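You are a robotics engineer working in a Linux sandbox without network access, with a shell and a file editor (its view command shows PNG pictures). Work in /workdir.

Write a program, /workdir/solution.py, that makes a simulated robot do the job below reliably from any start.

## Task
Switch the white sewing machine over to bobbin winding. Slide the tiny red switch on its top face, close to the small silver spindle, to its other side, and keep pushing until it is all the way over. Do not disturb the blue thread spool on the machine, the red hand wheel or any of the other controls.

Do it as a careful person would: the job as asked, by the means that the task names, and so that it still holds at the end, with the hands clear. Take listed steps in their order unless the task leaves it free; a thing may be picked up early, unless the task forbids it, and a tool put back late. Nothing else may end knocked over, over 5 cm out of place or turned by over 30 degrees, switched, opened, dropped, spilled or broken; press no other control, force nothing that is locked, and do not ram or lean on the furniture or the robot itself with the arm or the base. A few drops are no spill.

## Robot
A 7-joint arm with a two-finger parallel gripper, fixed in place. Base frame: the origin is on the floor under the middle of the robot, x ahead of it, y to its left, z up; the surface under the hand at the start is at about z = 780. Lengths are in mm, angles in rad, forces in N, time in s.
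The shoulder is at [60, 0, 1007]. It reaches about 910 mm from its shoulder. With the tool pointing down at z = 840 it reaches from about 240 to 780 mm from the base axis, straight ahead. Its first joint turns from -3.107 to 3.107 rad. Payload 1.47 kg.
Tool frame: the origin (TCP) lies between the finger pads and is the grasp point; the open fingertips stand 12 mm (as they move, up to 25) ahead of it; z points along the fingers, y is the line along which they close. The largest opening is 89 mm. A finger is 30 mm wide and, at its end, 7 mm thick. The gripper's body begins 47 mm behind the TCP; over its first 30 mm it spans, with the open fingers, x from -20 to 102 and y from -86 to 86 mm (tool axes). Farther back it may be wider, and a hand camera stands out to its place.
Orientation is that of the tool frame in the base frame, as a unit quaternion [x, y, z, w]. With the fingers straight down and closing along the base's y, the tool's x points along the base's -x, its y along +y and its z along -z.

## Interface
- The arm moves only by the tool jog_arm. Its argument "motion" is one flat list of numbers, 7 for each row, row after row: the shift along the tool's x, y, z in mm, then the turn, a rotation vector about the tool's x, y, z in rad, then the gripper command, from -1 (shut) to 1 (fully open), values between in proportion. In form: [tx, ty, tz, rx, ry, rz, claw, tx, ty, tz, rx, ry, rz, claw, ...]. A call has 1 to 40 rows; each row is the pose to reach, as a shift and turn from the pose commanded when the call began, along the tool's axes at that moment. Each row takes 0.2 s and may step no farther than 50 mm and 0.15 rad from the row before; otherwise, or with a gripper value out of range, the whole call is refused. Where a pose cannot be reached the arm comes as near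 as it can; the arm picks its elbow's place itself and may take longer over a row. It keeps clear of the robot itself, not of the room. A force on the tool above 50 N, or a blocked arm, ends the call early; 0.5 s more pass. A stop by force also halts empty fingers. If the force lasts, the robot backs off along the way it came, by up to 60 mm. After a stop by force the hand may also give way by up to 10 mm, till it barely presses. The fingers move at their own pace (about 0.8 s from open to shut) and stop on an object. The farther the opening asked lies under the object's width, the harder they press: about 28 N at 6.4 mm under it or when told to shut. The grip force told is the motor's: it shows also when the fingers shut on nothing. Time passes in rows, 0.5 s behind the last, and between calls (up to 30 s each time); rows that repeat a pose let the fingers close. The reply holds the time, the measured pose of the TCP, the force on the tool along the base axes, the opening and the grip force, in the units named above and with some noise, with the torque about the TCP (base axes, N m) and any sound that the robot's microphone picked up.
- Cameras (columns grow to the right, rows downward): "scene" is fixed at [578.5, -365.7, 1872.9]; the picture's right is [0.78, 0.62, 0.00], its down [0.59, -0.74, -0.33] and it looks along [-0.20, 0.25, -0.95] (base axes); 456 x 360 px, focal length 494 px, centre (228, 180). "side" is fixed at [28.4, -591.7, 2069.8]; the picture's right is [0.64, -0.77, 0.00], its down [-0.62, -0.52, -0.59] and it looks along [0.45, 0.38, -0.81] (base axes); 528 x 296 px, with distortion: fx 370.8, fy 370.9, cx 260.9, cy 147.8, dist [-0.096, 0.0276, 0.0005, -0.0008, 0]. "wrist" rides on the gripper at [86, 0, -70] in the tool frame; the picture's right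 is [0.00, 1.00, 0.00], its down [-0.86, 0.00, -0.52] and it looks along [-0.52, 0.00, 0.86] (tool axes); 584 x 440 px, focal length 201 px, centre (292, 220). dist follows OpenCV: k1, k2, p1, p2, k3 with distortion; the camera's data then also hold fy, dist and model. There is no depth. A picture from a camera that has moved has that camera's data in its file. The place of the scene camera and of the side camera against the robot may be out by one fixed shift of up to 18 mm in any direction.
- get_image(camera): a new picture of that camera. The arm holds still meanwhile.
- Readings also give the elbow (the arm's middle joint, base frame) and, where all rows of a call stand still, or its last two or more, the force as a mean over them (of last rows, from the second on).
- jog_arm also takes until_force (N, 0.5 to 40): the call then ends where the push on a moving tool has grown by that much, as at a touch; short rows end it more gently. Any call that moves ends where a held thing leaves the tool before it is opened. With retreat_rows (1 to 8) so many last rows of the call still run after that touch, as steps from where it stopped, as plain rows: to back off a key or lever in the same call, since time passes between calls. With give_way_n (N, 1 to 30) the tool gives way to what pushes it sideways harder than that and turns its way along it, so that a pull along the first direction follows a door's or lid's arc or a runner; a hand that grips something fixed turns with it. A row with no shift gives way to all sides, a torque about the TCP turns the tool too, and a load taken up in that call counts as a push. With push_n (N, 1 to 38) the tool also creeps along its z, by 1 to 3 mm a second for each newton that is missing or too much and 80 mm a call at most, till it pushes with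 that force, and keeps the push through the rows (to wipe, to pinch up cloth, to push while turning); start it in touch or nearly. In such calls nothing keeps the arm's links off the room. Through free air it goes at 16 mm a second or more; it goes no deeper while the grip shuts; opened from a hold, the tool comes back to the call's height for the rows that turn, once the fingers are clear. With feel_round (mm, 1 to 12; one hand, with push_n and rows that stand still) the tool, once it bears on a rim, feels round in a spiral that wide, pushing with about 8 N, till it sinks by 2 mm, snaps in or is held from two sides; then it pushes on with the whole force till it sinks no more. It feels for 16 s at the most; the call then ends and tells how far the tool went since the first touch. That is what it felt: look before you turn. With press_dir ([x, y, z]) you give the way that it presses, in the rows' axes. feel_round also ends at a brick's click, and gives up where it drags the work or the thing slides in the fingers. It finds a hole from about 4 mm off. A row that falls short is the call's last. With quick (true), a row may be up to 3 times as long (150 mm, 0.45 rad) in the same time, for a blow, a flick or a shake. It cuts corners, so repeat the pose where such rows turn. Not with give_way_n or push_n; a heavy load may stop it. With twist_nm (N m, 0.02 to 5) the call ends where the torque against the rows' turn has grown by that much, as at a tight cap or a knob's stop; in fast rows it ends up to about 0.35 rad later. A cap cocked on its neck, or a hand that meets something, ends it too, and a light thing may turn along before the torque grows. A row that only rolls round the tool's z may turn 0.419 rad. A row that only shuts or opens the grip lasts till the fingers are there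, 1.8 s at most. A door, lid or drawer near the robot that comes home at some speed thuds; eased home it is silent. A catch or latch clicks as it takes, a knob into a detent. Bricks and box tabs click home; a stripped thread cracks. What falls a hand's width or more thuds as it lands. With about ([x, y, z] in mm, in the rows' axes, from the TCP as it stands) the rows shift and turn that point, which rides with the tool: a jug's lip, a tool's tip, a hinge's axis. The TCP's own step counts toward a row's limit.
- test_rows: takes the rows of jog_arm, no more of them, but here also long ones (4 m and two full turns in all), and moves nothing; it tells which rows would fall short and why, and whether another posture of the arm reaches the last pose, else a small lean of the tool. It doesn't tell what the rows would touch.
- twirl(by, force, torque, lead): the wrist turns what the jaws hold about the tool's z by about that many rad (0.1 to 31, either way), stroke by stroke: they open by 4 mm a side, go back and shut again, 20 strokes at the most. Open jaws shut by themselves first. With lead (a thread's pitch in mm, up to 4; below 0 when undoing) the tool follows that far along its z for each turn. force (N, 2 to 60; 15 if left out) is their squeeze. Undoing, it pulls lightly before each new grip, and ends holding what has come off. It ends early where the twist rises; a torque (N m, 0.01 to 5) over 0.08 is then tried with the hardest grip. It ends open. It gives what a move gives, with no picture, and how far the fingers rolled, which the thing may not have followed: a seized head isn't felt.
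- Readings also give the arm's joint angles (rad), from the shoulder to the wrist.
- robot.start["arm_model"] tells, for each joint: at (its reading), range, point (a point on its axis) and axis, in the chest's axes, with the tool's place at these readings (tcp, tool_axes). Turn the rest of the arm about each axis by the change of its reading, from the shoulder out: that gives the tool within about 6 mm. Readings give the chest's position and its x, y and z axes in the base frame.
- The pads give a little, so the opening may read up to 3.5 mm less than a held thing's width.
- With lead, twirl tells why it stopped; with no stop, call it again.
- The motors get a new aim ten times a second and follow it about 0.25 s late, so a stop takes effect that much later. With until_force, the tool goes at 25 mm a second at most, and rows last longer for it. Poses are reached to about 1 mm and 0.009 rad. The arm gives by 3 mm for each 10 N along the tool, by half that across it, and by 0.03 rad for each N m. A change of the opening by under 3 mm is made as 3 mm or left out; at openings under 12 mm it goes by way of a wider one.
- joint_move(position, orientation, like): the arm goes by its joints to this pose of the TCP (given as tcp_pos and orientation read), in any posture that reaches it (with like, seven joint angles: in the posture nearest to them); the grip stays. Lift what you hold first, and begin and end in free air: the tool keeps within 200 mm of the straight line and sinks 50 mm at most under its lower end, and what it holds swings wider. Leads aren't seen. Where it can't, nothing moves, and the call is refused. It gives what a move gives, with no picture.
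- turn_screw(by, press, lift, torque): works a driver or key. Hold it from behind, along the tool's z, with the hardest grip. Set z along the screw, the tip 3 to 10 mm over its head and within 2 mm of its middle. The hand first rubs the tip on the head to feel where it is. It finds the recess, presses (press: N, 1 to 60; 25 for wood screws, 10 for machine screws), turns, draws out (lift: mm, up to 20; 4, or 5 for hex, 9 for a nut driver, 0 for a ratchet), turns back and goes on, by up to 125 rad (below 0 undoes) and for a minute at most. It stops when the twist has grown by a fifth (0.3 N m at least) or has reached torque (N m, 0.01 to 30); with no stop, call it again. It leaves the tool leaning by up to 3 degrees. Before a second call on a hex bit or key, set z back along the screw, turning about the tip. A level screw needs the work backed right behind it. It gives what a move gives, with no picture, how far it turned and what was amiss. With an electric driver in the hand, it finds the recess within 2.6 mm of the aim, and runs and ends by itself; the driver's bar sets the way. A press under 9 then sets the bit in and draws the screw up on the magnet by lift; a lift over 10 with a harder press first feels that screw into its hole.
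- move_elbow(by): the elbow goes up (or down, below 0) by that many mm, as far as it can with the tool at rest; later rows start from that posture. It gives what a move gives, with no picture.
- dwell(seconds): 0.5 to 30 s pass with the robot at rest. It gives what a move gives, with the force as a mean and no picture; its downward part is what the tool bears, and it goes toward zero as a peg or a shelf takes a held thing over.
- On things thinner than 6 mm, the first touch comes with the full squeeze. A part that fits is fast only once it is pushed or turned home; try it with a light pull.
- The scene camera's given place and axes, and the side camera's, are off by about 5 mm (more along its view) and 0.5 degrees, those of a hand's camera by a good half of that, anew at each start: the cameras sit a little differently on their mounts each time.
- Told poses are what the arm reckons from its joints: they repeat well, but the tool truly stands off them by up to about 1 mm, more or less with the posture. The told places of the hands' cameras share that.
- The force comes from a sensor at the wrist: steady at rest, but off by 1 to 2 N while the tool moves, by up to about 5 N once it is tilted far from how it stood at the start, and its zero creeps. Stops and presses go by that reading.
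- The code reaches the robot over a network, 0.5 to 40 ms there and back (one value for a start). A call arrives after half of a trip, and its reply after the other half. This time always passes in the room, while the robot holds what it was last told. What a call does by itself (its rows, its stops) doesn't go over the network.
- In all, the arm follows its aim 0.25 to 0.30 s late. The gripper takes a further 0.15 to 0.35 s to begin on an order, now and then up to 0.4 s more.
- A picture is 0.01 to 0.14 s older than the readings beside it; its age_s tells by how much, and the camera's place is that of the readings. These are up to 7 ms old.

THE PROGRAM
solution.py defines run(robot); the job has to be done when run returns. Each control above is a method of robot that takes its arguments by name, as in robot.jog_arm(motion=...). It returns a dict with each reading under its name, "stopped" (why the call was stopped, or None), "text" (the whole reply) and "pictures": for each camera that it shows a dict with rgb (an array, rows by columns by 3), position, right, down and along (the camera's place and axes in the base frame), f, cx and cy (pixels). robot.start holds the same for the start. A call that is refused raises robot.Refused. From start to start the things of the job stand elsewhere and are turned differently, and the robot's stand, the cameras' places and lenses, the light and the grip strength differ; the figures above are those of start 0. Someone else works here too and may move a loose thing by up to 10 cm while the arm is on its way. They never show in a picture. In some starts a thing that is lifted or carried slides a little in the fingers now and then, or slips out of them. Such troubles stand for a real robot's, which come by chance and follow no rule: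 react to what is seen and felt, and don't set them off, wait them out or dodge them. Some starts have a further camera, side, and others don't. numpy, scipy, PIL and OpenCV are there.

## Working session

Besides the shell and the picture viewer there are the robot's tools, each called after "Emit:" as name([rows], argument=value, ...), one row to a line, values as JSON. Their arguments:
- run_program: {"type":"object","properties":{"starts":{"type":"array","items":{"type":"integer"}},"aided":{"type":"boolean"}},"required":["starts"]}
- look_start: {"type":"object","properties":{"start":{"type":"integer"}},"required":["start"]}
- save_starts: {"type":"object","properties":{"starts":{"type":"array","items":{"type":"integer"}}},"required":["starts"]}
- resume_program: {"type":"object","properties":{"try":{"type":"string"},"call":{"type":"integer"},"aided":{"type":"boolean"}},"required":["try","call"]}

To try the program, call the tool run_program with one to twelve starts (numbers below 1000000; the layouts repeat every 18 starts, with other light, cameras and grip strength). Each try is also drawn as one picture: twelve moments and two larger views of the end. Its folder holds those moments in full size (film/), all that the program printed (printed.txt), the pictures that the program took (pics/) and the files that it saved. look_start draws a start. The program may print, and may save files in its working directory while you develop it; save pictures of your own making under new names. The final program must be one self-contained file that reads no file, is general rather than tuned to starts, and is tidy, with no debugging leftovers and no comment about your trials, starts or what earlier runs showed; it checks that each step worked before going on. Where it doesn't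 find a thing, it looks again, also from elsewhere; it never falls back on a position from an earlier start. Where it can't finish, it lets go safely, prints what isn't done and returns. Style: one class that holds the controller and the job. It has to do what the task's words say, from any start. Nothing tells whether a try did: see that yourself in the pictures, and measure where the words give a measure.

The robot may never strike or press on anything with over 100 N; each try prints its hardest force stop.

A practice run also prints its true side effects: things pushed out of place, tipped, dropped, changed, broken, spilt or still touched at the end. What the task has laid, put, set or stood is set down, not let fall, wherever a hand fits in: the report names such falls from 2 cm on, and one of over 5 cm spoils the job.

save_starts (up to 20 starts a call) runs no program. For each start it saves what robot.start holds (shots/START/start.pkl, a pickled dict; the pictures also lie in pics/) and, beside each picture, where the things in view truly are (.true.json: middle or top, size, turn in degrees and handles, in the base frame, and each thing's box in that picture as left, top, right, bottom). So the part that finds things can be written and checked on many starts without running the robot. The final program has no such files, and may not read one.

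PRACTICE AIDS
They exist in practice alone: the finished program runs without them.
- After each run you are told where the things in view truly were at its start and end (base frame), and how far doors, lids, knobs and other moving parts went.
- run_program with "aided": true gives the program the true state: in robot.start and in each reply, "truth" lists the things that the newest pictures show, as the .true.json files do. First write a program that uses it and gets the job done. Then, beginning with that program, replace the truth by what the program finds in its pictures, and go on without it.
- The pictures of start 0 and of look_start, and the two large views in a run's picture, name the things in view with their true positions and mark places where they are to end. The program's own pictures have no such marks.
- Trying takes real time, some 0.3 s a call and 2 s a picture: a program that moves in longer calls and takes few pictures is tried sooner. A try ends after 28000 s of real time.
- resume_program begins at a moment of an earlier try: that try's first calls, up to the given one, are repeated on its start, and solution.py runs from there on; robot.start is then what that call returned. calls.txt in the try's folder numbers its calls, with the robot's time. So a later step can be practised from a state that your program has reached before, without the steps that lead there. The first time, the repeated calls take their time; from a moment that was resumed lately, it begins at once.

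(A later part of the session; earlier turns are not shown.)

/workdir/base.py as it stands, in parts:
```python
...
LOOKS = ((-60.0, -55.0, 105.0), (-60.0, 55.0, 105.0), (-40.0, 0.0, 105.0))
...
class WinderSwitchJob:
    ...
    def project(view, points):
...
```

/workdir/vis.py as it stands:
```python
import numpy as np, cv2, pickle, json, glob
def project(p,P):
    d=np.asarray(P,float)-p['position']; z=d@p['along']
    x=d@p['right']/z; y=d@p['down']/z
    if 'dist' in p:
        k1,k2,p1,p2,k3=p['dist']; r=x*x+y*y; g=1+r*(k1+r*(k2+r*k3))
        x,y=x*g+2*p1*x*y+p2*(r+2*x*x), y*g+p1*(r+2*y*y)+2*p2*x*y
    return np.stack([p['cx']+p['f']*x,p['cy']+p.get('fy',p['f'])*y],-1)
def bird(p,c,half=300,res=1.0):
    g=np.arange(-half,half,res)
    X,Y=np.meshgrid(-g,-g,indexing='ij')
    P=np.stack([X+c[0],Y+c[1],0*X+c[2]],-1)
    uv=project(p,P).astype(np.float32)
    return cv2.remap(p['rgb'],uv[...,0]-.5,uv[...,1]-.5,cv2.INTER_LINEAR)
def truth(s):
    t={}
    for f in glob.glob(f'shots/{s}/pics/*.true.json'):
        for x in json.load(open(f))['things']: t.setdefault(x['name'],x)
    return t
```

Emit:
run_program(starts=[7,14,1,13,5,10,3,16])

```text
start 7: the program ran to its end; ended at 48 s after 34 calls; force stops 0; side effects: none; picture: runs/009_start7/film.png
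truly, at the start (base frame, mm): bobbin winder switch middle [599.0, -258.0, 1057.0], slid to 0.0 (shut 0.0, open 18.0); machine thread spool middle [666.0, -200.0, 1077.0], turned 180.0 degrees
truly, at the end (base frame, mm): bobbin winder switch middle [599.0, -276.0, 1057.0], slid to 18.0 (shut 0.0, open 18.0); machine thread spool middle [666.0, -200.0, 1077.0], turned 180.0 degrees; bobbin winder spindle middle [636.0, -290.0, 1052.0], turned to -0.0 degrees (shut 0.0, open 360.0); sewing machine hand wheel middle [636.0, -354.0, 990.0], turned to 0.0 degrees (shut 0.0, open 360.0); sewing machine speed dial middle [556.0, -275.0, 940.0], turned to 0.0 degrees (shut 0.0, open 100.0); sewing machine middle [636.0, -145.0, 922.0], turned -90.0 degrees; thread spool middle [860.0, -254.0, 1185.0], turned -107.0 degrees; thread spool middle [857.0, -190.0, 1185.0], turned -96.0 degrees; sewing machine sew button middle [581.0, -20.0, 952.0], slid to -0.0 (shut 0.0, open 3.0); sewing machine power switch middle [541.0, -310.0, 817.0], turned to -0.0 degrees (shut 0.0, open 18.0); ribbon reel middle [866.0, -422.0, 1167.0], turned -63.0 degrees; shirt button middle [832.0, -492.0, 1160.0], turned -101.0 degrees; shirt button middle [852.0, -79.0, 1160.0], turned -85.0 degrees; thread spool middle [899.0, -365.0, 1185.0], turned -83.0 degrees; thread spool middle [889.0, -139.0, 1185.0], turned -90.0 degrees
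truly, parts that move: bobbin winder switch slides from 0 (shut) to 18 (open) mm: 0 at the start, 0 to 18 on the way, 18 at the end; bobbin winder spindle turns from 0 (shut) to 360 (open) degrees: 0 at the start, 0 to 0 on the way, -0 at the end; sewing machine speed dial turns from 0 (shut) to 100 (open) degrees: 0 at the start, 0 to 0 on the way, 0 at the end; sewing machine hand wheel turns from 0 (shut) to 360 (open) degrees: 0 at the start, 0 to 0 on the way, 0 at the end; sewing machine sew button slides from 0 (shut) to 3 (open) mm: -0 at the start, -0 to -0 on the way, -0 at the end; sewing machine power switch turns from 0 (shut) to 18 (open) degrees: -0 at the start, -0 to -0 on the way, -0 at the end; presser foot slides from 0 (shut) to 14 (open) mm: 13.7 at the start, 13.7 to 13.9 on the way, 13.9 at the end
DBG find [ 599.  -261.5 1056.9] 1.0 3 0.42
DBG calib [ 2.5 -0.1]
DBG find [ 598.7 -258.9 1058. ] 0.5 3 0.51
DBG spool [66.2 57.5 -7. ] 1.19
DBG stance (0.26, -14.0) [42.0, 46.8, 42.8, 41.9] 4
DBG hover [0.07, 14.61]
DBG land True -1.5 [593.0, -231.3, 1077.2] [-0.3, 0.8, 0.5]
DBG push 8.0 True 14.9 [595.3, -244.0, 1079.4] [-0.8, 2.4, 0.3] False
DBG push 12.0 True -2.7 [595.4, -261.6, 1080.3] [-2.1, 3.6, 1.3] True
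DBG push 16.0 True -2.9 [595.3, -261.8, 1080.5] [-0.3, 3.0, 0.4] False
DBG calib [ 2.5 -0.4]
DBG spool [64.8 74.6 -7. ] 1.19
DBG moved [ -1.2 -17.7   0.6]
Done: the bobbin winder switch went 17.7 mm and stands at its far stop.

start 14: the program ran to its end; ended at 44 s after 33 calls; force stops 0; side effects: none; picture: runs/009_start14/film.png
truly, at the start (base frame, mm): bobbin winder switch middle [549.0, -358.0, 1057.0], slid to 0.0 (shut 0.0, open 18.0); machine thread spool middle [616.0, -300.0, 1077.0], turned 180.0 degrees
truly, at the end (base frame, mm): bobbin winder switch middle [549.0, -376.0, 1057.0], slid to 18.0 (shut 0.0, open 18.0); machine thread spool middle [616.0, -300.0, 1077.0], turned 180.0 degrees; bobbin winder spindle middle [586.0, -390.0, 1052.0], turned to 0.0 degrees (shut 0.0, open 360.0); sewing machine hand wheel middle [586.0, -454.0, 990.0], turned to -0.0 degrees (shut 0.0, open 360.0); sewing machine speed dial middle [506.0, -375.0, 940.0], turned to 0.0 degrees (shut 0.0, open 100.0); sewing machine middle [586.0, -245.0, 922.0], turned -90.0 degrees; thread spool middle [810.0, -354.0, 1185.0], turned -107.0 degrees; sewing machine sew button middle [531.0, -120.0, 952.0], slid to -0.0 (shut 0.0, open 3.0); thread spool middle [807.0, -290.0, 1185.0], turned -96.0 degrees; sewing machine power switch middle [491.0, -410.0, 817.0], turned to -0.0 degrees (shut 0.0, open 18.0); ribbon reel middle [816.0, -522.0, 1167.0], turned -63.0 degrees; shirt button middle [782.0, -592.0, 1160.0], turned -101.0 degrees; shirt button middle [802.0, -179.0, 1160.0], turned -85.0 degrees; thread spool middle [849.0, -465.0, 1185.0], turned -83.0 degrees; thread spool middle [839.0, -239.0, 1185.0], turned -90.0 degrees
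truly, parts that move: bobbin winder switch slides from 0 (shut) to 18 (open) mm: 0 at the start, 0 to 18 on the way, 18 at the end; bobbin winder spindle turns from 0 (shut) to 360 (open) degrees: 0 at the start, 0 to 0 on the way, 0 at the end; sewing machine sew button slides from 0 (shut) to 3 (open) mm: -0 at the start, -0 to -0 on the way, -0 at the end; sewing machine speed dial turns from 0 (shut) to 100 (open) degrees: 0 at the start, 0 to 0 on the way, 0 at the end; sewing machine hand wheel turns from 0 (shut) to 360 (open) degrees: 0 at the start, 0 to 0 on the way, -0 at the end; sewing machine power switch turns from 0 (shut) to 18 (open) degrees: -0 at the start, -0 to -0 on the way, -0 at the end; presser foot slides from 0 (shut) to 14 (open) mm: 13.7 at the start, 13.7 to 13.9 on the way, 13.9 at the end
DBG find [ 543.9 -357.4 1058.9] 0.0 3 0.42
DBG calib [-2.3  1.9]
DBG find [ 543.9 -358.8 1062.1] -1.0 3 0.44
DBG spool [69.9 57.9 -7. ] 1.16
DBG stance (0.26, -14.0) [44.8, 49.5, 45.6, 44.7] 4
DBG hover [0.03, 14.32]
DBG land True -4.9 [538.1, -330.7, 1077.8] [-0.2, 0.4, 0.4]
DBG push 8.0 True -2.9 [544.0, -361.7, 1080.0] [-0.2, 1.3, 0.6] True
DBG push 12.0 True -3.1 [544.5, -361.9, 1080.4] [-0.5, 1.5, 0.3] False
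DBG calib [-1.9  1.7]
DBG spool [69.7 76.1 -7. ] 1.09
DBG moved [ -0.1 -17.4  -0.2]
Done: the bobbin winder switch went 17.4 mm and stands at its far stop.

start 1: the program ran to its end; ended at 49 s after 33 calls; force stops 0; side effects: none; picture: runs/009_start1/film.png
truly, at the start (base frame, mm): bobbin winder switch middle [550.0, -308.0, 1057.0], slid to 0.0 (shut 0.0, open 18.0); machine thread spool middle [592.0, -268.0, 1077.0], turned -36.0 degrees; stud press lever middle [375.0, 260.0, 1064.0], turned to -0.0 degrees (shut 0.0, open 42.0); sewing machine sew button middle [531.0, -70.0, 952.0], slid to -0.0 (shut 0.0, open 3.0); stud press ram middle [421.0, 260.0, 904.0], slid to -0.0 (shut 0.0, open 44.0)
truly, at the end (base frame, mm): bobbin winder switch middle [550.0, -326.0, 1057.0], slid to 18.0 (shut 0.0, open 18.0); machine thread spool middle [592.0, -268.0, 1077.0], turned -36.0 degrees; bobbin winder spindle middle [586.0, -340.0, 1052.0], turned to -0.0 degrees (shut 0.0, open 360.0); sewing machine hand wheel middle [586.0, -404.0, 990.0], turned to -0.0 degrees (shut 0.0, open 360.0); sewing machine speed dial middle [506.0, -325.0, 940.0], turned to 0.0 degrees (shut 0.0, open 100.0); sewing machine middle [586.0, -195.0, 922.0], turned -90.0 degrees; thread spool middle [810.0, -304.0, 1185.0], turned -107.0 degrees; sewing machine sew button middle [531.0, -70.0, 952.0], slid to -0.0 (shut 0.0, open 3.0); thread spool middle [807.0, -239.0, 1185.0], turned -96.0 degrees; ribbon reel middle [816.0, -471.0, 1167.0], turned -63.0 degrees; shirt button middle [783.0, -542.0, 1160.0], turned -101.0 degrees; shirt button middle [802.0, -129.0, 1160.0], turned -85.0 degrees; thread spool middle [850.0, -415.0, 1185.0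], turned -83.0 degrees; thread spool middle [839.0, -188.0, 1185.0], turned -90.0 degrees; presser foot middle [569.0, -32.0, 904.0], slid to 13.9 (shut 0.0, open 14.0)
truly, parts that move: bobbin winder switch slides from 0 (shut) to 18 (open) mm: 0 at the start, 0 to 18 on the way, 18 at the end; stud press lever turns from 0 (shut) to 42 (open) degrees: -0 at the start, -0 to -0 on the way, -0 at the end; sewing machine sew button slides from 0 (shut) to 3 (open) mm: -0 at the start, -0 to -0 on the way, -0 at the end; stud press ram slides from 0 (shut) to 44 (open) mm: -0 at the start, -0 to -0 on the way, -0 at the end; presser foot slides from 0 (shut) to 14 (open) mm: 13.7 at the start, 13.7 to 13.9 on the way, 13.9 at the end; bobbin winder spindle turns from 0 (shut) to 360 (open) degrees: 0 at the start, 0 to 0 on the way, -0 at the end; sewing machine speed dial turns from 0 (shut) to 100 (open) degrees: 0 at the start, 0 to 0 on the way, 0 at the end; sewing machine hand wheel turns from 0 (shut) to 360 (open) degrees: 0 at the start, 0 to 0 on the way, -0 at the end
DBG find [ 547.2 -305.6 1055.6] 0.5 3 0.51
DBG calib [-1.9  2.8]
DBG find [ 546.9 -307.3 1058.5] -0.5 3 0.65
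DBG spool [44.1 40.3 -7. ] 1.63
DBG stance (0.26, -14.0) [16.7, 21.7, 17.6, 16.6] 4
DBG hover [0.2]
DBG land True -1.9 [541.2, -279.8, 1077.2] [0.0, 0.0, 0.4]
DBG push 8.0 True -4.0 [543.1, -311.2, 1080.2] [-0.9, 1.3, 0.6] True
DBG push 12.0 True -4.1 [543.3, -311.3, 1080.4] [-0.4, 1.3, 0.5] False
DBG calib [-1.8  2.8]
DBG spool [44.5 58.6 -7. ] 1.55
DBG moved [  0.5 -18.   -0.5]
Done: the bobbin winder switch went 18.0 mm and stands at its far stop.

start 13: the program ran to its end; ended at 43 s after 33 calls; force stops 0; side effects: none; picture: runs/009_start13/film.png
truly, at the start (base frame, mm): bobbin winder switch middle [600.0, -308.0, 1057.0], slid to 0.0 (shut 0.0, open 18.0); machine thread spool middle [666.0, -250.0, 1077.0], turned -180.0 degrees; stud press lever middle [425.0, 260.0, 1064.0], turned to -0.0 degrees (shut 0.0, open 42.0); sewing machine sew button middle [581.0, -70.0, 952.0], slid to -0.0 (shut 0.0, open 3.0)
truly, at the end (base frame, mm): bobbin winder switch middle [600.0, -326.0, 1057.0], slid to 18.0 (shut 0.0, open 18.0); machine thread spool middle [666.0, -250.0, 1077.0], turned -180.0 degrees; bobbin winder spindle middle [636.0, -340.0, 1052.0], turned to -0.0 degrees (shut 0.0, open 360.0); sewing machine hand wheel middle [636.0, -404.0, 990.0], turned to -0.0 degrees (shut 0.0, open 360.0); sewing machine speed dial middle [556.0, -325.0, 940.0], turned to 0.0 degrees (shut 0.0, open 100.0); sewing machine middle [636.0, -195.0, 922.0], turned -90.0 degrees; thread spool middle [860.0, -304.0, 1185.0], turned -107.0 degrees; thread spool middle [857.0, -239.0, 1185.0], turned -96.0 degrees; sewing machine sew button middle [581.0, -70.0, 952.0], slid to -0.0 (shut 0.0, open 3.0); sewing machine power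 switch middle [542.0, -360.0, 817.0], turned to -0.0 degrees (shut 0.0, open 18.0); ribbon reel middle [866.0, -471.0, 1167.0], turned -63.0 degrees; shirt button middle [833.0, -542.0, 1160.0], turned -101.0 degrees; shirt button middle [852.0, -129.0, 1160.0], turned -85.0 degrees; thread spool middle [900.0, -415.0, 1185.0], turned -83.0 degrees; thread spool middle [889.0, -188.0, 1185.0], turned -90.0 degrees; presser foot middle [619.0, -32.0, 904.0], slid to 13.9 (shut 0.0, open 14.0)
truly, parts that move: bobbin winder switch slides from 0 (shut) to 18 (open) mm: 0 at the start, 0 to 18 on the way, 18 at the end; stud press lever turns from 0 (shut) to 42 (open) degrees: -0 at the start, -0 to -0 on the way, -0 at the end; sewing machine sew button slides from 0 (shut) to 3 (open) mm: -0 at the start, -0 to -0 on the way, -0 at the end; bobbin winder spindle turns from 0 (shut) to 360 (open) degrees: 0 at the start, 0 to 0 on the way, -0 at the end; presser foot slides from 0 (shut) to 14 (open) mm: 13.7 at the start, 13.7 to 13.9 on the way, 13.9 at the end; sewing machine hand wheel turns from 0 (shut) to 360 (open) degrees: 0 at the start, 0 to 0 on the way, -0 at the end; sewing machine speed dial turns from 0 (shut) to 100 (open) degrees: 0 at the start, 0 to 0 on the way, 0 at the end; sewing machine power switch turns from 0 (shut) to 18 (open) degrees: -0 at the start, -0 to -0 on the way, -0 at the end
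DBG find [ 612.8 -313.5 1043.1] -1.5 3 0.56
DBG calib [1.9 2. ]
DBG find [ 606.2 -306.8 1049.7] 0.0 3 0.61
DBG spool [71.1 59.1 -7. ] 1.23
DBG stance (0.26, -14.0) [46.8, 51.6, 47.7, 46.7] 4
DBG hover [0.13]
DBG land True 5.1 [600.4, -278.5, 1075.4] [-0.1, 0.3, 0.7]
DBG push 8.0 True 14.7 [594.3, -292.1, 1078.5] [-0.4, 1.7, 0.6] False
DBG push 12.0 True -3.3 [594.3, -310.1, 1078.3] [-0.6, 0.9, 0.5] True
DBG push 16.0 True -3.5 [594.0, -310.3, 1078.8] [-1.5, 3.5, 1.2] False
DBG calib [1.8 2. ]
DBG spool [72.1 77.3 -7. ] 1.22
DBG moved [  0.8 -17.9  -1.4]
Done: the bobbin winder switch went 17.9 mm and stands at its far stop.

start 5: the program ran to its end; ended at 55 s after 40 calls; force stops 0; side effects: none; picture: runs/009_start5/film.png
truly, at the start (base frame, mm): bobbin winder switch middle [600.0, -308.0, 1057.0], slid to 0.0 (shut 0.0, open 18.0); machine thread spool middle [666.0, -250.0, 1077.0], turned -180.0 degrees; stud press lever middle [425.0, 260.0, 1064.0], turned to -0.0 degrees (shut 0.0, open 42.0); stud press ram middle [471.0, 260.0, 904.0], slid to -0.0 (shut 0.0, open 44.0)
truly, at the end (base frame, mm): bobbin winder switch middle [600.0, -326.0, 1057.0], slid to 18.0 (shut 0.0, open 18.0); machine thread spool middle [666.0, -250.0, 1077.0], turned -180.0 degrees; bobbin winder spindle middle [636.0, -340.0, 1052.0], turned to -0.0 degrees (shut 0.0, open 360.0); sewing machine hand wheel middle [636.0, -404.0, 990.0], turned to -0.0 degrees (shut 0.0, open 360.0); sewing machine speed dial middle [556.0, -325.0, 940.0], turned to 0.0 degrees (shut 0.0, open 100.0); sewing machine middle [636.0, -195.0, 922.0], turned -90.0 degrees; thread spool middle [860.0, -304.0, 1185.0], turned -107.0 degrees; thread spool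 middle [857.0, -239.0, 1185.0], turned -96.0 degrees; sewing machine sew button middle [581.0, -70.0, 952.0], slid to -0.0 (shut 0.0, open 3.0); ribbon reel middle [866.0, -471.0, 1167.0], turned -63.0 degrees; shirt button middle [833.0, -542.0, 1160.0], turned -101.0 degrees; shirt button middle [852.0, -129.0, 1160.0], turned -85.0 degrees; thread spool middle [900.0, -415.0, 1185.0], turned -83.0 degrees; thread spool middle [889.0, -188.0, 1185.0], turned -90.0 degrees; presser foot middle [619.0, -32.0, 904.0], slid to 13.9 (shut 0.0, open 14.0)
truly, parts that move: bobbin winder switch slides from 0 (shut) to 18 (open) mm: 0 at the start, 0 to 18 on the way, 18 at the end; stud press lever turns from 0 (shut) to 42 (open) degrees: -0 at the start, -0 to -0 on the way, -0 at the end; stud press ram slides from 0 (shut) to 44 (open) mm: -0 at the start, -0 to -0 on the way, -0 at the end; bobbin winder spindle turns from 0 (shut) to 360 (open) degrees: 0 at the start, 0 to 0 on the way, -0 at the end; sewing machine speed dial turns from 0 (shut) to 100 (open) degrees: 0 at the start, 0 to 0 on the way, 0 at the end; sewing machine hand wheel turns from 0 (shut) to 360 (open) degrees: 0 at the start, 0 to 0 on the way, -0 at the end; sewing machine sew button slides from 0 (shut) to 3 (open) mm: -0 at the start, -0 to -0 on the way, -0 at the end; label printer power switch turns from 0 (shut) to 18 (open) degrees: -0 at the start, -0 to -0 on the way, -0 at the end
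SHIFT
DBG find [ 607.1 -308.6 1052.5] -1.5 3 0.47
DBG calib [-0.4  0.7]
DBG calib [-3.   0.7]
DBG find [ 674.8 -237.1 1051.9] 0.0 3 0.46
DBG spool [71.4 60.5 -7. ] 2.21
DBG calib [-2.8  0.6]
DBG find [ 673.6 -237.4 1053.3] 0.5 3 0.5
DBG spool [67.4 58.7 -7. ] 0.95
DBG stance (0.26, -14.0) [43.5, 48.3, 44.4, 43.4] 4
DBG hover [0.02, 14.38]
DBG land True 2.5 [667.7, -209.8, 1076.4] [-0.3, 0.5, 0.9]
DBG push 8.0 True 14.5 [665.1, -223.0, 1079.2] [0.5, 1.6, 0.7] False
DBG push 12.0 True -2.9 [665.0, -240.4, 1079.0] [0.1, 2.6, 0.8] True
DBG push 16.0 True -2.9 [664.7, -240.4, 1079.2] [0.1, 2.5, 0.7] False
DBG calib [-3.   0.4]
DBG spool [66.6 76.9 -7. ] 0.95
DBG moved [ -0.1 -18.1  -0.3]
Done: the bobbin winder switch went 18.1 mm and stands at its far stop.

start 10: the program ran to its end; ended at 58 s after 45 calls; force stops 0; side effects: none; picture: runs/009_start10/film.png
truly, at the start (base frame, mm): bobbin winder switch middle [549.0, -358.0, 1057.0], slid to 0.0 (shut 0.0, open 18.0); machine thread spool middle [616.0, -300.0, 1077.0], turned 180.0 degrees; stud press lever middle [375.0, 210.0, 1064.0], turned to -0.0 degrees (shut 0.0, open 42.0); sewing machine sew button middle [531.0, -120.0, 952.0], slid to -0.0 (shut 0.0, open 3.0)
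truly, at the end (base frame, mm): bobbin winder switch middle [549.0, -376.0, 1057.0], slid to 18.0 (shut 0.0, open 18.0); machine thread spool middle [616.0, -300.0, 1077.0], turned 180.0 degrees; bobbin winder spindle middle [586.0, -390.0, 1052.0], turned to -0.0 degrees (shut 0.0, open 360.0); sewing machine hand wheel middle [586.0, -454.0, 990.0], turned to -0.0 degrees (shut 0.0, open 360.0); sewing machine speed dial middle [506.0, -375.0, 940.0], turned to 0.0 degrees (shut 0.0, open 100.0); sewing machine middle [586.0, -245.0, 922.0], turned -90.0 degrees; thread spool middle [810.0, -354.0, 1185.0], turned -107.0 degrees; thread spool middle [807.0, -290.0, 1185.0], turned -96.0 degrees; sewing machine sew button middle [531.0, -120.0, 952.0], slid to -0.0 (shut 0.0, open 3.0); sewing machine power switch middle [491.0, -410.0, 817.0], turned to -0.0 degrees (shut 0.0, open 18.0); ribbon reel middle [816.0, -522.0, 1167.0], turned -63.0 degrees; shirt button middle [782.0, -592.0, 1160.0], turned -101.0 degrees; shirt button middle [802.0, -179.0, 1160.0], turned -85.0 degrees; thread spool middle [849.0, -465.0, 1185.0], turned -83.0 degrees; thread spool middle [839.0, -239.0, 1185.0], turned -90.0 degrees
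truly, parts that move: bobbin winder switch slides from 0 (shut) to 18 (open) mm: 0 at the start, 0 to 18 on the way, 18 at the end; stud press lever turns from 0 (shut) to 42 (open) degrees: -0 at the start, -0 to -0 on the way, -0 at the end; sewing machine sew button slides from 0 (shut) to 3 (open) mm: -0 at the start, -0 to -0 on the way, -0 at the end; bobbin winder spindle turns from 0 (shut) to 360 (open) degrees: 0 at the start, 0 to 0 on the way, -0 at the end; sewing machine hand wheel turns from 0 (shut) to 360 (open) degrees: 0 at the start, 0 to 0 on the way, -0 at the end; sewing machine speed dial turns from 0 (shut) to 100 (open) degrees: 0 at the start, 0 to 0 on the way, 0 at the end; presser foot slides from 0 (shut) to 14 (open) mm: 13.7 at the start, 13.7 to 13.9 on the way, 13.9 at the end; sewing machine power switch turns from 0 (shut) to 18 (open) degrees: -0 at the start, -0 to -0 on the way, -0 at the end
DBG find [ 560.  -351.8 1064.5] -1.5 2 0.66
SHIFT
DBG find [ 489.3 -436.3 1059.3] -1.0 3 0.66
DBG calib [-0.7  0. ]
DBG find [ 487.8 -438.4 1058.2] 0.0 3 0.69
DBG spool [70.3 59.2 -7. ] 1.09
DBG stance (0.26, -14.0) [46.1, 50.9, 47.0, 46.0] 4
DBG hover [0.06, 11.95]
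DBG land True -1.7 [481.8, -410.7, 1077.2] [-0.9, 0.7, 0.3]
DBG push 8.0 True -3.1 [484.4, -441.5, 1079.9] [-1.0, 1.5, 0.3] True
DBG push 12.0 True -3.2 [484.5, -441.6, 1080.1] [-1.3, 2.1, 0.3] False
DBG calib [-0.8 -0. ]
DBG spool [70.  76.6 -7. ] 1.09
DBG moved [ -0.6 -17.8   0.4]
Done: the bobbin winder switch went 17.8 mm and stands at its far stop.

start 3: the program ran to its end; ended at 53 s after 39 calls; force stops 0; side effects: none; picture: runs/009_start3/film.png
truly, at the start (base frame, mm): bobbin winder switch middle [599.0, -258.0, 1057.0], slid to 0.0 (shut 0.0, open 18.0); machine thread spool middle [666.0, -200.0, 1077.0], turned 180.0 degrees
truly, at the end (base frame, mm): bobbin winder switch middle [599.0, -276.0, 1057.0], slid to 18.0 (shut 0.0, open 18.0); machine thread spool middle [666.0, -200.0, 1077.0], turned 180.0 degrees; bobbin winder spindle middle [636.0, -290.0, 1052.0], turned to -0.0 degrees (shut 0.0, open 360.0); sewing machine hand wheel middle [636.0, -354.0, 990.0], turned to -0.0 degrees (shut 0.0, open 360.0); sewing machine speed dial middle [556.0, -275.0, 940.0], turned to 0.0 degrees (shut 0.0, open 100.0); sewing machine middle [636.0, -145.0, 922.0], turned -90.0 degrees; thread spool middle [860.0, -254.0, 1185.0], turned -107.0 degrees; sewing machine sew button middle [581.0, -20.0, 952.0], slid to -0.0 (shut 0.0, open 3.0); thread spool middle [857.0, -190.0, 1185.0], turned -96.0 degrees; sewing machine power switch middle [541.0, -310.0, 817.0], turned to -0.0 degrees (shut 0.0, open 18.0); ribbon reel middle [866.0, -422.0, 1167.0], turned -63.0 degrees; shirt button middle [832.0, -492.0, 1160.0], turned -101.0 degrees; shirt button middle [852.0, -79.0, 1160.0], turned -85.0 degrees; thread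 spool middle [899.0, -365.0, 1185.0], turned -83.0 degrees; thread spool middle [889.0, -139.0, 1185.0], turned -90.0 degrees
truly, parts that move: bobbin winder switch slides from 0 (shut) to 18 (open) mm: 0 at the start, 0 to 18 on the way, 18 at the end; bobbin winder spindle turns from 0 (shut) to 360 (open) degrees: 0 at the start, 0 to 0 on the way, -0 at the end; sewing machine speed dial turns from 0 (shut) to 100 (open) degrees: 0 at the start, 0 to 0 on the way, 0 at the end; sewing machine hand wheel turns from 0 (shut) to 360 (open) degrees: 0 at the start, 0 to 0 on the way, -0 at the end; sewing machine sew button slides from 0 (shut) to 3 (open) mm: -0 at the start, -0 to -0 on the way, -0 at the end; sewing machine power switch turns from 0 (shut) to 18 (open) degrees: -0 at the start, -0 to -0 on the way, -0 at the end; presser foot slides from 0 (shut) to 14 (open) mm: 13.7 at the start, 13.7 to 13.9 on the way, 13.9 at the end
DBG find [ 602.8 -255.6 1057.3] -0.5 3 0.49
SHIFT
DBG calib [-1.5 -0.5]
DBG find [ 593.  -158.3 1061.2] 0.0 2 0.47
DBG spool None 0.58
DBG calib [-1.5  0. ]
DBG find [ 593.4 -158.2 1061.2] 0.0 4 0.48
DBG spool [68.8 59.3 -7. ] 1.38
DBG calib [-1.5 -0.2]
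DBG find [ 593.4 -157.9 1061.1] 0.0 3 0.48
DBG spool [67.8 58.  -7. ] 1.02
DBG stance (0.26, -14.0) [43.4, 48.1, 44.2, 43.3] 4
DBG hover [0.12, 14.52]
DBG land True -4.3 [587.2, -130.6, 1077.4] [-0.3, 0.1, 0.8]
DBG push 8.0 True -3.4 [593.3, -161.3, 1079.9] [0.7, 0.8, 0.6] True
DBG push 12.0 True -3.5 [593.2, -161.4, 1080.0] [-0.2, 1.3, 0.6] False
DBG calib [-1.6 -0.3]
DBG spool [69.5 76.4 -7. ] 1.03
DBG moved [ -0.8 -18.2   0.6]
Done: the bobbin winder switch went 18.2 mm and stands at its far stop.

start 16: the program ran to its end; ended at 50 s after 36 calls; force stops 0; side effects: none; picture: runs/009_start16/film.png
truly, at the start (base frame, mm): bobbin winder switch middle [549.0, -358.0, 1057.0], slid to 0.0 (shut 0.0, open 18.0); machine thread spool middle [616.0, -300.0, 1077.0], turned 180.0 degrees; stud press lever middle [375.0, 210.0, 1064.0], turned to -0.0 degrees (shut 0.0, open 42.0); stud press ram middle [421.0, 210.0, 904.0], slid to -0.0 (shut 0.0, open 44.0)
truly, at the end (base frame, mm): bobbin winder switch middle [549.0, -376.0, 1057.0], slid to 18.0 (shut 0.0, open 18.0); machine thread spool middle [616.0, -300.0, 1077.0], turned 180.0 degrees; bobbin winder spindle middle [586.0, -390.0, 1052.0], turned to -0.0 degrees (shut 0.0, open 360.0); sewing machine hand wheel middle [586.0, -454.0, 990.0], turned to -0.0 degrees (shut 0.0, open 360.0); sewing machine speed dial middle [506.0, -375.0, 940.0], turned to 0.0 degrees (shut 0.0, open 100.0); sewing machine middle [586.0, -245.0, 922.0], turned -90.0 degrees; thread spool middle [810.0, -354.0, 1185.0], turned -107.0 degrees; thread spool middle [807.0, -290.0, 1185.0], turned -96.0 degrees; sewing machine sew button middle [531.0, -120.0, 952.0], slid to -0.0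 (shut 0.0, open 3.0); ribbon reel middle [816.0, -522.0, 1167.0], turned -63.0 degrees; shirt button middle [782.0, -592.0, 1160.0], turned -101.0 degrees; shirt button middle [802.0, -179.0, 1160.0], turned -85.0 degrees; thread spool middle [849.0, -465.0, 1185.0], turned -83.0 degrees; thread spool middle [839.0, -239.0, 1185.0], turned -90.0 degrees; presser foot middle [569.0, -82.0, 904.0], slid to 13.9 (shut 0.0, open 14.0)
truly, parts that move: bobbin winder switch slides from 0 (shut) to 18 (open) mm: 0 at the start, 0 to 18 on the way, 18 at the end; stud press lever turns from 0 (shut) to 42 (open) degrees: -0 at the start, -0 to -0 on the way, -0 at the end; stud press ram slides from 0 (shut) to 44 (open) mm: -0 at the start, -0 to -0 on the way, -0 at the end; bobbin winder spindle turns from 0 (shut) to 360 (open) degrees: 0 at the start, 0 to 0 on the way, -0 at the end; sewing machine hand wheel turns from 0 (shut) to 360 (open) degrees: 0 at the start, 0 to 0 on the way, -0 at the end; sewing machine speed dial turns from 0 (shut) to 100 (open) degrees: 0 at the start, 0 to 0 on the way, 0 at the end; sewing machine sew button slides from 0 (shut) to 3 (open) mm: -0 at the start, -0 to -0 on the way, -0 at the end; presser foot slides from 0 (shut) to 14 (open) mm: 13.7 at the start, 13.7 to 13.9 on the way, 13.9 at the end
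SHIFT
DBG find [ 545.4 -351.4 1064. ] -0.5 3 0.47
DBG calib [1.1 1.5]
DBG find [ 448.9 -358.8 1059.5] 0.0 3 0.53
DBG spool [65.7 58.  -7. ] 1.09
DBG calib [1.2 1.2]
DBG find [ 449.1 -358.7 1058. ] -0.5 3 0.5
DBG spool [66.7 58.  -7. ] 1.1
DBG stance (0.26, -14.0) [42.0, 46.7, 42.8, 41.9] 4
DBG hover [0.02, 20.0]
DBG land True -1.0 [443.5, -330.7, 1077.7] [-0.2, 0.4, 0.7]
DBG push 8.0 True 14.4 [444.6, -344.3, 1080.5] [-0.6, 2.1, 0.3] False
DBG push 12.0 True -3.1 [444.1, -361.8, 1080.3] [0.3, 2.0, 0.5] True
DBG push 16.0 True -3.2 [444.0, -361.9, 1080.4] [-0.1, 3.5, 1.5] False
DBG calib [0.9 1.3]
DBG spool [66.7 76.6 -7. ] 1.08
DBG moved [  0.1 -18.4  -0.1]
Done: the bobbin winder switch went 18.4 mm and stands at its far stop.
```

```bash
cd /workdir && cp base.py solution.py && cat > ev5.py <<'EOF'
from vis import *
from scipy.spatial.transform import Rotation as R
d=pickle.load(open('shots/0/start.pkl','rb'))
print([j['range'] for j in d['arm_model']['joints']] if 'joints' in d['arm_model'] else d['arm_model'])
tiles=[];out=[]
for s in range(78):
    d=pickle.load(open(f'shots/{s}/start.pkl','rb')); p=d['pictures']['wrist']
    r=R.from_quat(d['orientation']); t=np.array(d['tcp_pos'])
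    for k in ('position','right','down','along'): p[k]=np.array(p[k],float)
    g=d['finger_gap']/2
    # inner front edge of each finger, in tool axes
    res=[]
    for sg in (-1,1):
        zs=np.linspace(-8,6,8); ys=np.arange(-8,8,0.1)
        P=np.array([[[15,sg*(g+y),z] for y in ys] for z in zs])
        uv=project(p,t+r.apply(P.reshape(-1,3))).reshape(len(zs),len(ys),2).astype(np.float32)
        res.append(uv)
    c=project(p,t+r.apply([[15,-g,12],[15,g,12]]))
    if s<8:
        im=cv2.resize(p['rgb'],None,fx=3,fy=3,interpolation=cv2.INTER_CUBIC)
        for u in c: cv2.circle(im,(int(u[0]*3),int(u[1]*3)),3,(0,255,0),-1)
        m=c.mean(0)*3; tiles.append(im[int(m[1])-70:int(m[1])+130,int(m[0])-400:int(m[0])+400])
    out.append((s,p['f'],p['rgb'].shape,c.round(1).tolist()))
cv2.imwrite('/tmp/tips.png',np.vstack([np.hstack(tiles[i:i+2]) for i in range(0,8,2)])[...,::-1])
for o in out[:4]: print(o)
EOF
python3 ev5.py
```

```text
{'at': [-1.78565, -0.69621, 0.58085, 1.41389, 0.48031, 2.27713, 2.1478], 'range': [[-3.05433, 3.05433], [-2.02458, 2.05949], [-3.05433, 3.05433], [-0.05236, 3.15905], [-3.05433, 3.05433], [-1.65806, 3.10669], [-3.05433, 3.05433]], 'point': [[60.0, 0.0, 0.0], [60.0, 0.0, 0.0], [100.1, 183.6, 224.8], [121.0, 144.6, 252.9], [269.1, -16.5, 527.6], [269.1, -16.5, 527.6], [310.6, -80.2, 430.7]], 'axis': [[0.0, 0.0, 1.0], [0.977, -0.2132, 0.0], [0.1367, 0.6266, 0.7672], [0.9065, 0.2331, -0.3519], [0.4158, -0.6366, 0.6495], [0.8375, 0.5464, -0.0007], [-0.0003, -0.0009, -1.0]], 'slides': [False, False, False, False, False, False, False], 'tcp': [310.5, -80.4, 280.9], 'tool_axes': [[-1.0, -0.001, 0.0003], [-0.001, 1.0, -0.0009], [-0.0003, -0.0009, -1.0]]}
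(0, 200.9, (440, 584, 3), [[207.9, 255.5], [375.0, 255.6]])
(1, 200.9, (440, 584, 3), [[208.4, 255.6], [375.8, 255.6]])
(2, 200.9, (440, 584, 3), [[209.2, 255.9], [376.1, 256.2]])
(3, 200.9, (440, 584, 3), [[207.7, 255.0], [375.3, 254.8]])
```

View /tmp/tips.png

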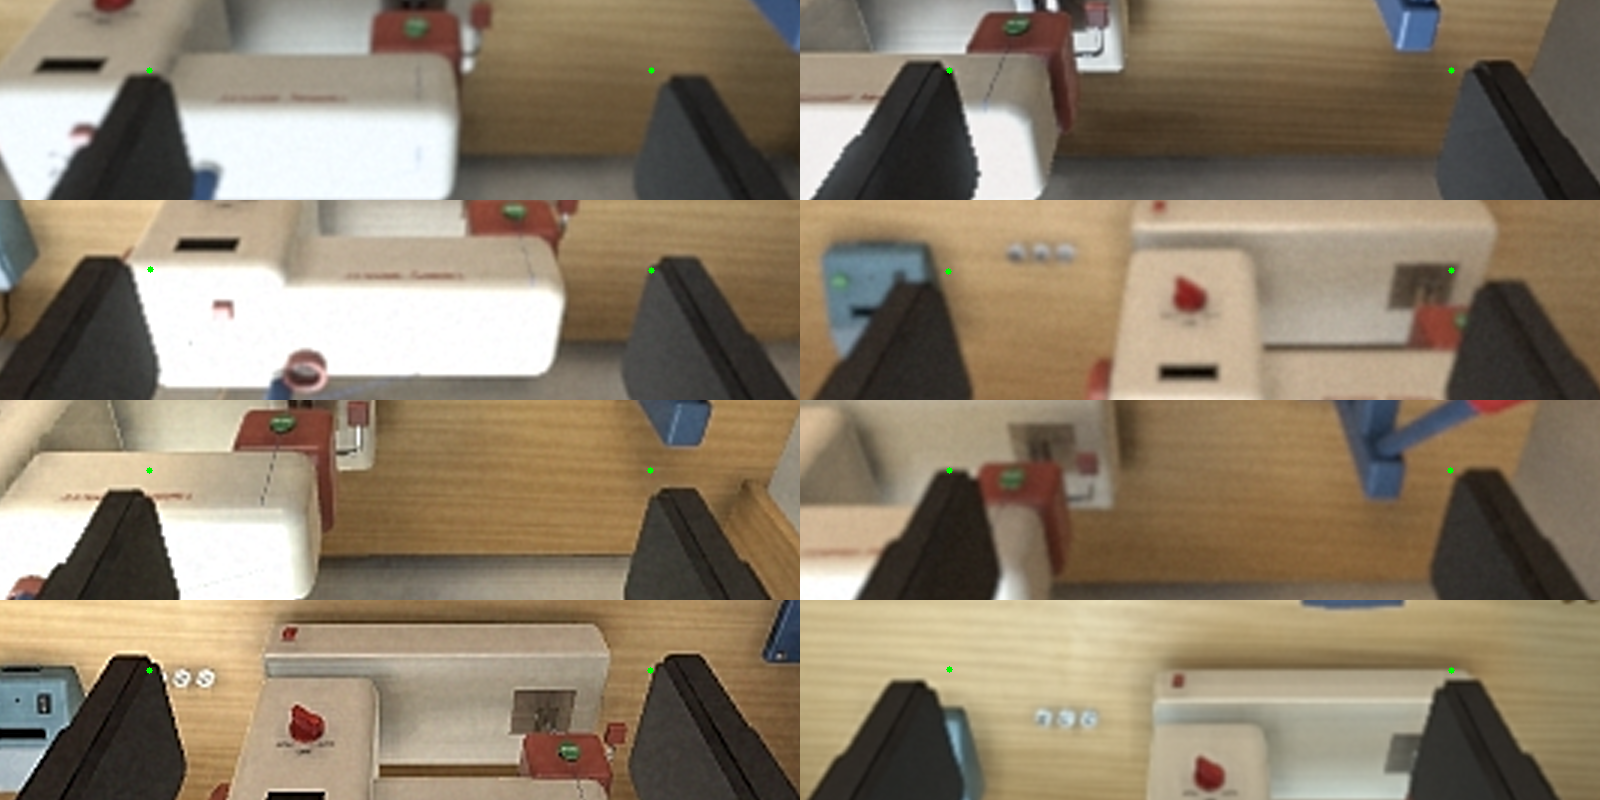

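```bash
cd /workdir && cat > ev5.py <<'EOF'
from vis import *
from scipy.spatial.transform import Rotation as R
E={}
for s in range(78):
    d=pickle.load(open(f'shots/{s}/start.pkl','rb')); p=d['pictures']['wrist']
    r=R.from_quat(d['orientation']); t=np.array(d['tcp_pos'])
    for k in ('position','right','down','along'): p[k]=np.array(p[k],float)
    g=d['finger_gap']/2
    c=project(p,t+r.apply([[15,-g-4,12],[15,g+4,12]]))
    xs=[];ys=[]
    for u in c:
        x0,y0=int(u[0])-30,int(u[1])-18
        w=cv2.resize(p['rgb'][y0:y0+50,x0:x0+60].max(2),None,fx=4,fy=4,interpolation=cv2.INTER_CUBIC).astype(float)
        lo=np.percentile(w,10); dark=w<lo+0.35*(np.percentile(w,70)-lo)
        n,l,st,_=cv2.connectedComponentsWithStats(dark.astype(np.uint8)); f=l==1+np.argmax(st[1:,4])
        e=np.argmax(f.sum(1)>=28); tip=f[e+8:e+28]
        xs.append(x0+np.nonzero(tip)[1].mean()/4); ys.append(y0+e/4)
    if abs(ys[0]-ys[1])<3: E[s]=107*((c[1,0]-c[0,0])/(xs[1]-xs[0])-1)
v=np.array(list(E.values())); m=np.median(v)
print(len(v),m.round(1),v.std().round(1),np.sort(v-m).round(1))
print({s:round(float(E[s]-m),1) for s in (7,14,1,13,5,10,3,16) if s in E})
print(sorted([(round(float(E[s]-m),1),s) for s in E])[:5],sorted([(round(float(E[s]-m),1),s) for s in E])[-5:])
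EOF
python3 ev5.py
```

```text
70 -2.4 3.5 [-8.7 -7.2 -5.  -4.9 -4.8 -4.  -3.7 -3.5 -3.4 -3.3 -3.2 -3.2 -3.  -2.9
 -2.8 -2.5 -2.5 -2.4 -2.1 -1.9 -1.7 -1.7 -1.6 -1.2 -1.2 -1.2 -1.1 -0.8
 -0.6 -0.5 -0.5 -0.4 -0.3 -0.2 -0.1  0.1  0.2  0.2  0.3  0.3  0.6  0.8
  0.9  0.9  1.   1.1  1.3  1.4  1.5  1.6  1.6  1.7  2.   2.3  2.3  2.9
  2.9  3.2  3.6  3.7  3.9  4.1  4.3  5.5  5.5  6.3  6.4  6.9  9.8  9.9]
{7: 1.5, 14: -5.0, 1: -2.4, 13: 9.8, 5: 6.4, 10: -1.2, 3: -4.9, 16: 0.3}
[(-8.7, 33), (-7.2, 62), (-5.0, 14), (-4.9, 3), (-4.8, 38)] [(6.3, 50), (6.4, 5), (6.9, 18), (9.8, 13), (9.9, 74)]
```

```bash
cd /workdir && cat runs/009_start10/calls.txt | head -30 | tr '\n' ';'; ls runs/009_start10/pics | grep png | tr '\n' ' '; python3 -c "
from PIL import Image
import glob
fs=sorted(glob.glob('runs/009_start10/pics/*wrist.png'))[1:10]
ims=[Image.open(f).convert('RGB') for f in fs]
W,H=ims[0].size
m=Image.new('RGB',(3*W,3*H))
for k,i in enumerate(ims): m.paste(i,((k%3)*W,(k//3)*H))
m.save('/tmp/m7.png')
"
```

```text
1 2.0 s jog_arm;2 4.5 s joint_move;3 6.0 s jog_arm;4 6.1 s get_image;5 8.7 s jog_arm;6 8.7 s get_image;7 10.2 s jog_arm;8 10.2 s get_image;9 11.5 s jog_arm;10 11.5 s get_image;11 14.0 s jog_arm;12 14.0 s get_image;13 15.9 s jog_arm;14 18.7 s jog_arm;15 18.7 s get_image;16 18.8 s get_image;17 18.9 s get_image;18 21.4 s joint_move;19 23.8 s jog_arm;20 23.8 s get_image;21 25.7 s jog_arm;22 25.7 s get_image;23 27.4 s jog_arm;24 27.4 s get_image;25 27.6 s test_rows;26 27.7 s test_rows;27 27.7 s test_rows;28 27.7 s test_rows;29 28.9 s jog_arm;30 28.9 s get_image;000_scene.png 000_side.png 000_wrist.png 005_wrist.png 007_wrist.png 009_wrist.png 012_wrist.png 014_wrist.png 018_scene.png 019_wrist.png 020_side.png 024_wrist.png 026_wrist.png 028_wrist.png 035_wrist.png 048_wrist.png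 050_wrist.png 052_wrist.png 
```

View /tmp/m7.png

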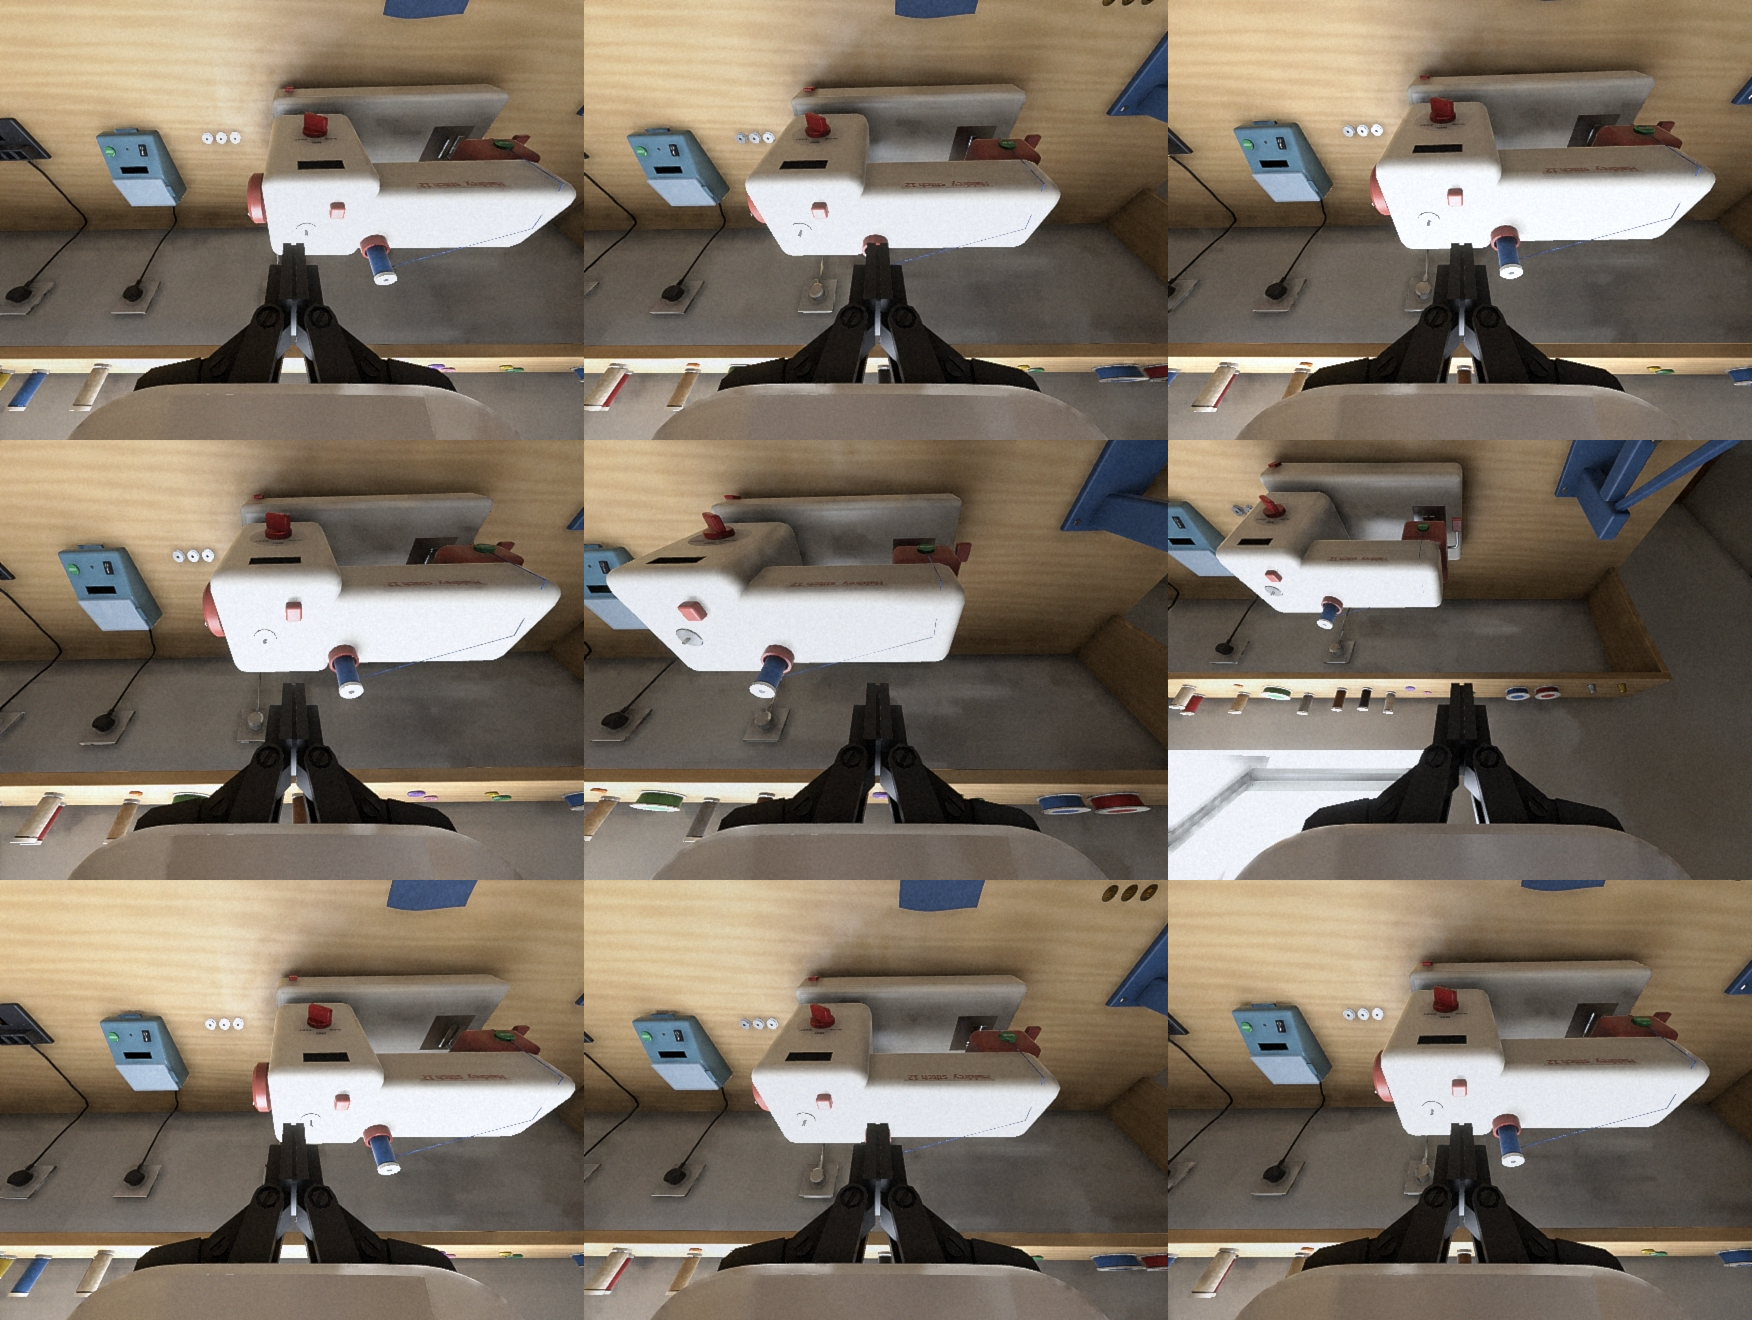

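```bash
cd /workdir && cat ev3.py; cat runs/009_start10/pics/005_wrist.json | head -c 700; echo; cat > ev6.py <<'EOF'
from vis import *
import os
from PIL import Image
sets=[]
for d in sorted(glob.glob('runs/00[789]_*')+glob.glob('runs/01*')):
    V=[]
    for f in sorted(glob.glob(d+'/pics/*wrist.png'))[1:]:
        p=json.load(open(f[:-3]+'json')); p['rgb']=np.array(Image.open(f).convert('RGB')); p['file']=f
        V.append(p)
    # groups of three LOOKS: y moves by +110 then -55
    for i in range(len(V)-2):
        a,b,c=[np.array(v['position']) for v in V[i:i+3]]
        if 95<np.linalg.norm(b-a)<125 and 45<np.linalg.norm(c-b)<75 and abs(a[2]-b[2])<3: sets.append((d[5:],V[i:i+3]))
pickle.dump(sets,open('/tmp/sets.pkl','wb'))
T=[]
for n,V in sets:
    w=np.max([cv2.GaussianBlur(v['rgb'].astype(np.float32),(0,0),0.7).min(2)[214:294,242:342] for v in V],0)
    t=cv2.resize((255*(w/255)**0.6).astype(np.uint8),None,fx=2,fy=2); cv2.putText(t,n,(2,12),0,0.45,0,1); T.append(t)
while len(T)%8: T.append(0*T[0])
cv2.imwrite('/tmp/still.png',np.vstack([np.hstack(T[i:i+8]) for i in range(0,len(T),8)])); print(len(sets))
EOF
python3 ev6.py
```

```text
from vis import *
import solution as S
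from scipy.spatial.transform import Rotation as Rot
def state(p):
    a=np.arctan2(.5167,.8562); C=np.array([[0,1,0],[-np.cos(a),0,-np.sin(a)],[-np.sin(a),0,np.cos(a)]]).T
    r=Rot.from_matrix(np.array([p['right'],p['down'],p['along']]).T@C.T)
    return {'tcp_pos':p['position']-r.apply([86.4,0,-69.7]),'orientation':r.as_quat()}
class R: start=None
np.set_printoptions(precision=1,suppress=True)
for s in (1,2,12,13,28,33,37,49):
    t=truth(s); sw=np.array(t['bobbin winder switch']['centre']); sw[0]=round(sw[0],-1)-.5
    j=S.WinderSwitchJob(R)
    O=[pickle.load(open(f'runs/006_start{s}/v{k}.pkl','rb')) for k in (2,3,4)]
    V=[j.analyse(o['pictures']['wrist'],True) for o in O]; j.state=state(O[-1]['pictures']['wrist'])
    j.calibrate_hand_camera(V); j.find_switch(V); j.find_spool(V)
    print('==',s,j.switch-sw,np.array(t['machine thread spool']['centre'])-sw,[round(float(j.spool_clearance(x)),1) for x in S.STANCES])
{"position": [398.0, -402.3, 1214.6], "right": [0.0247, 0.9997, -0.0009], "down": [0.6911, -0.0164, 0.7227], "along": [0.7224, -0.0184, -0.6912], "f": 200.9, "cx": 292.0, "cy": 220.0, "age_s": 0.103}
41
```

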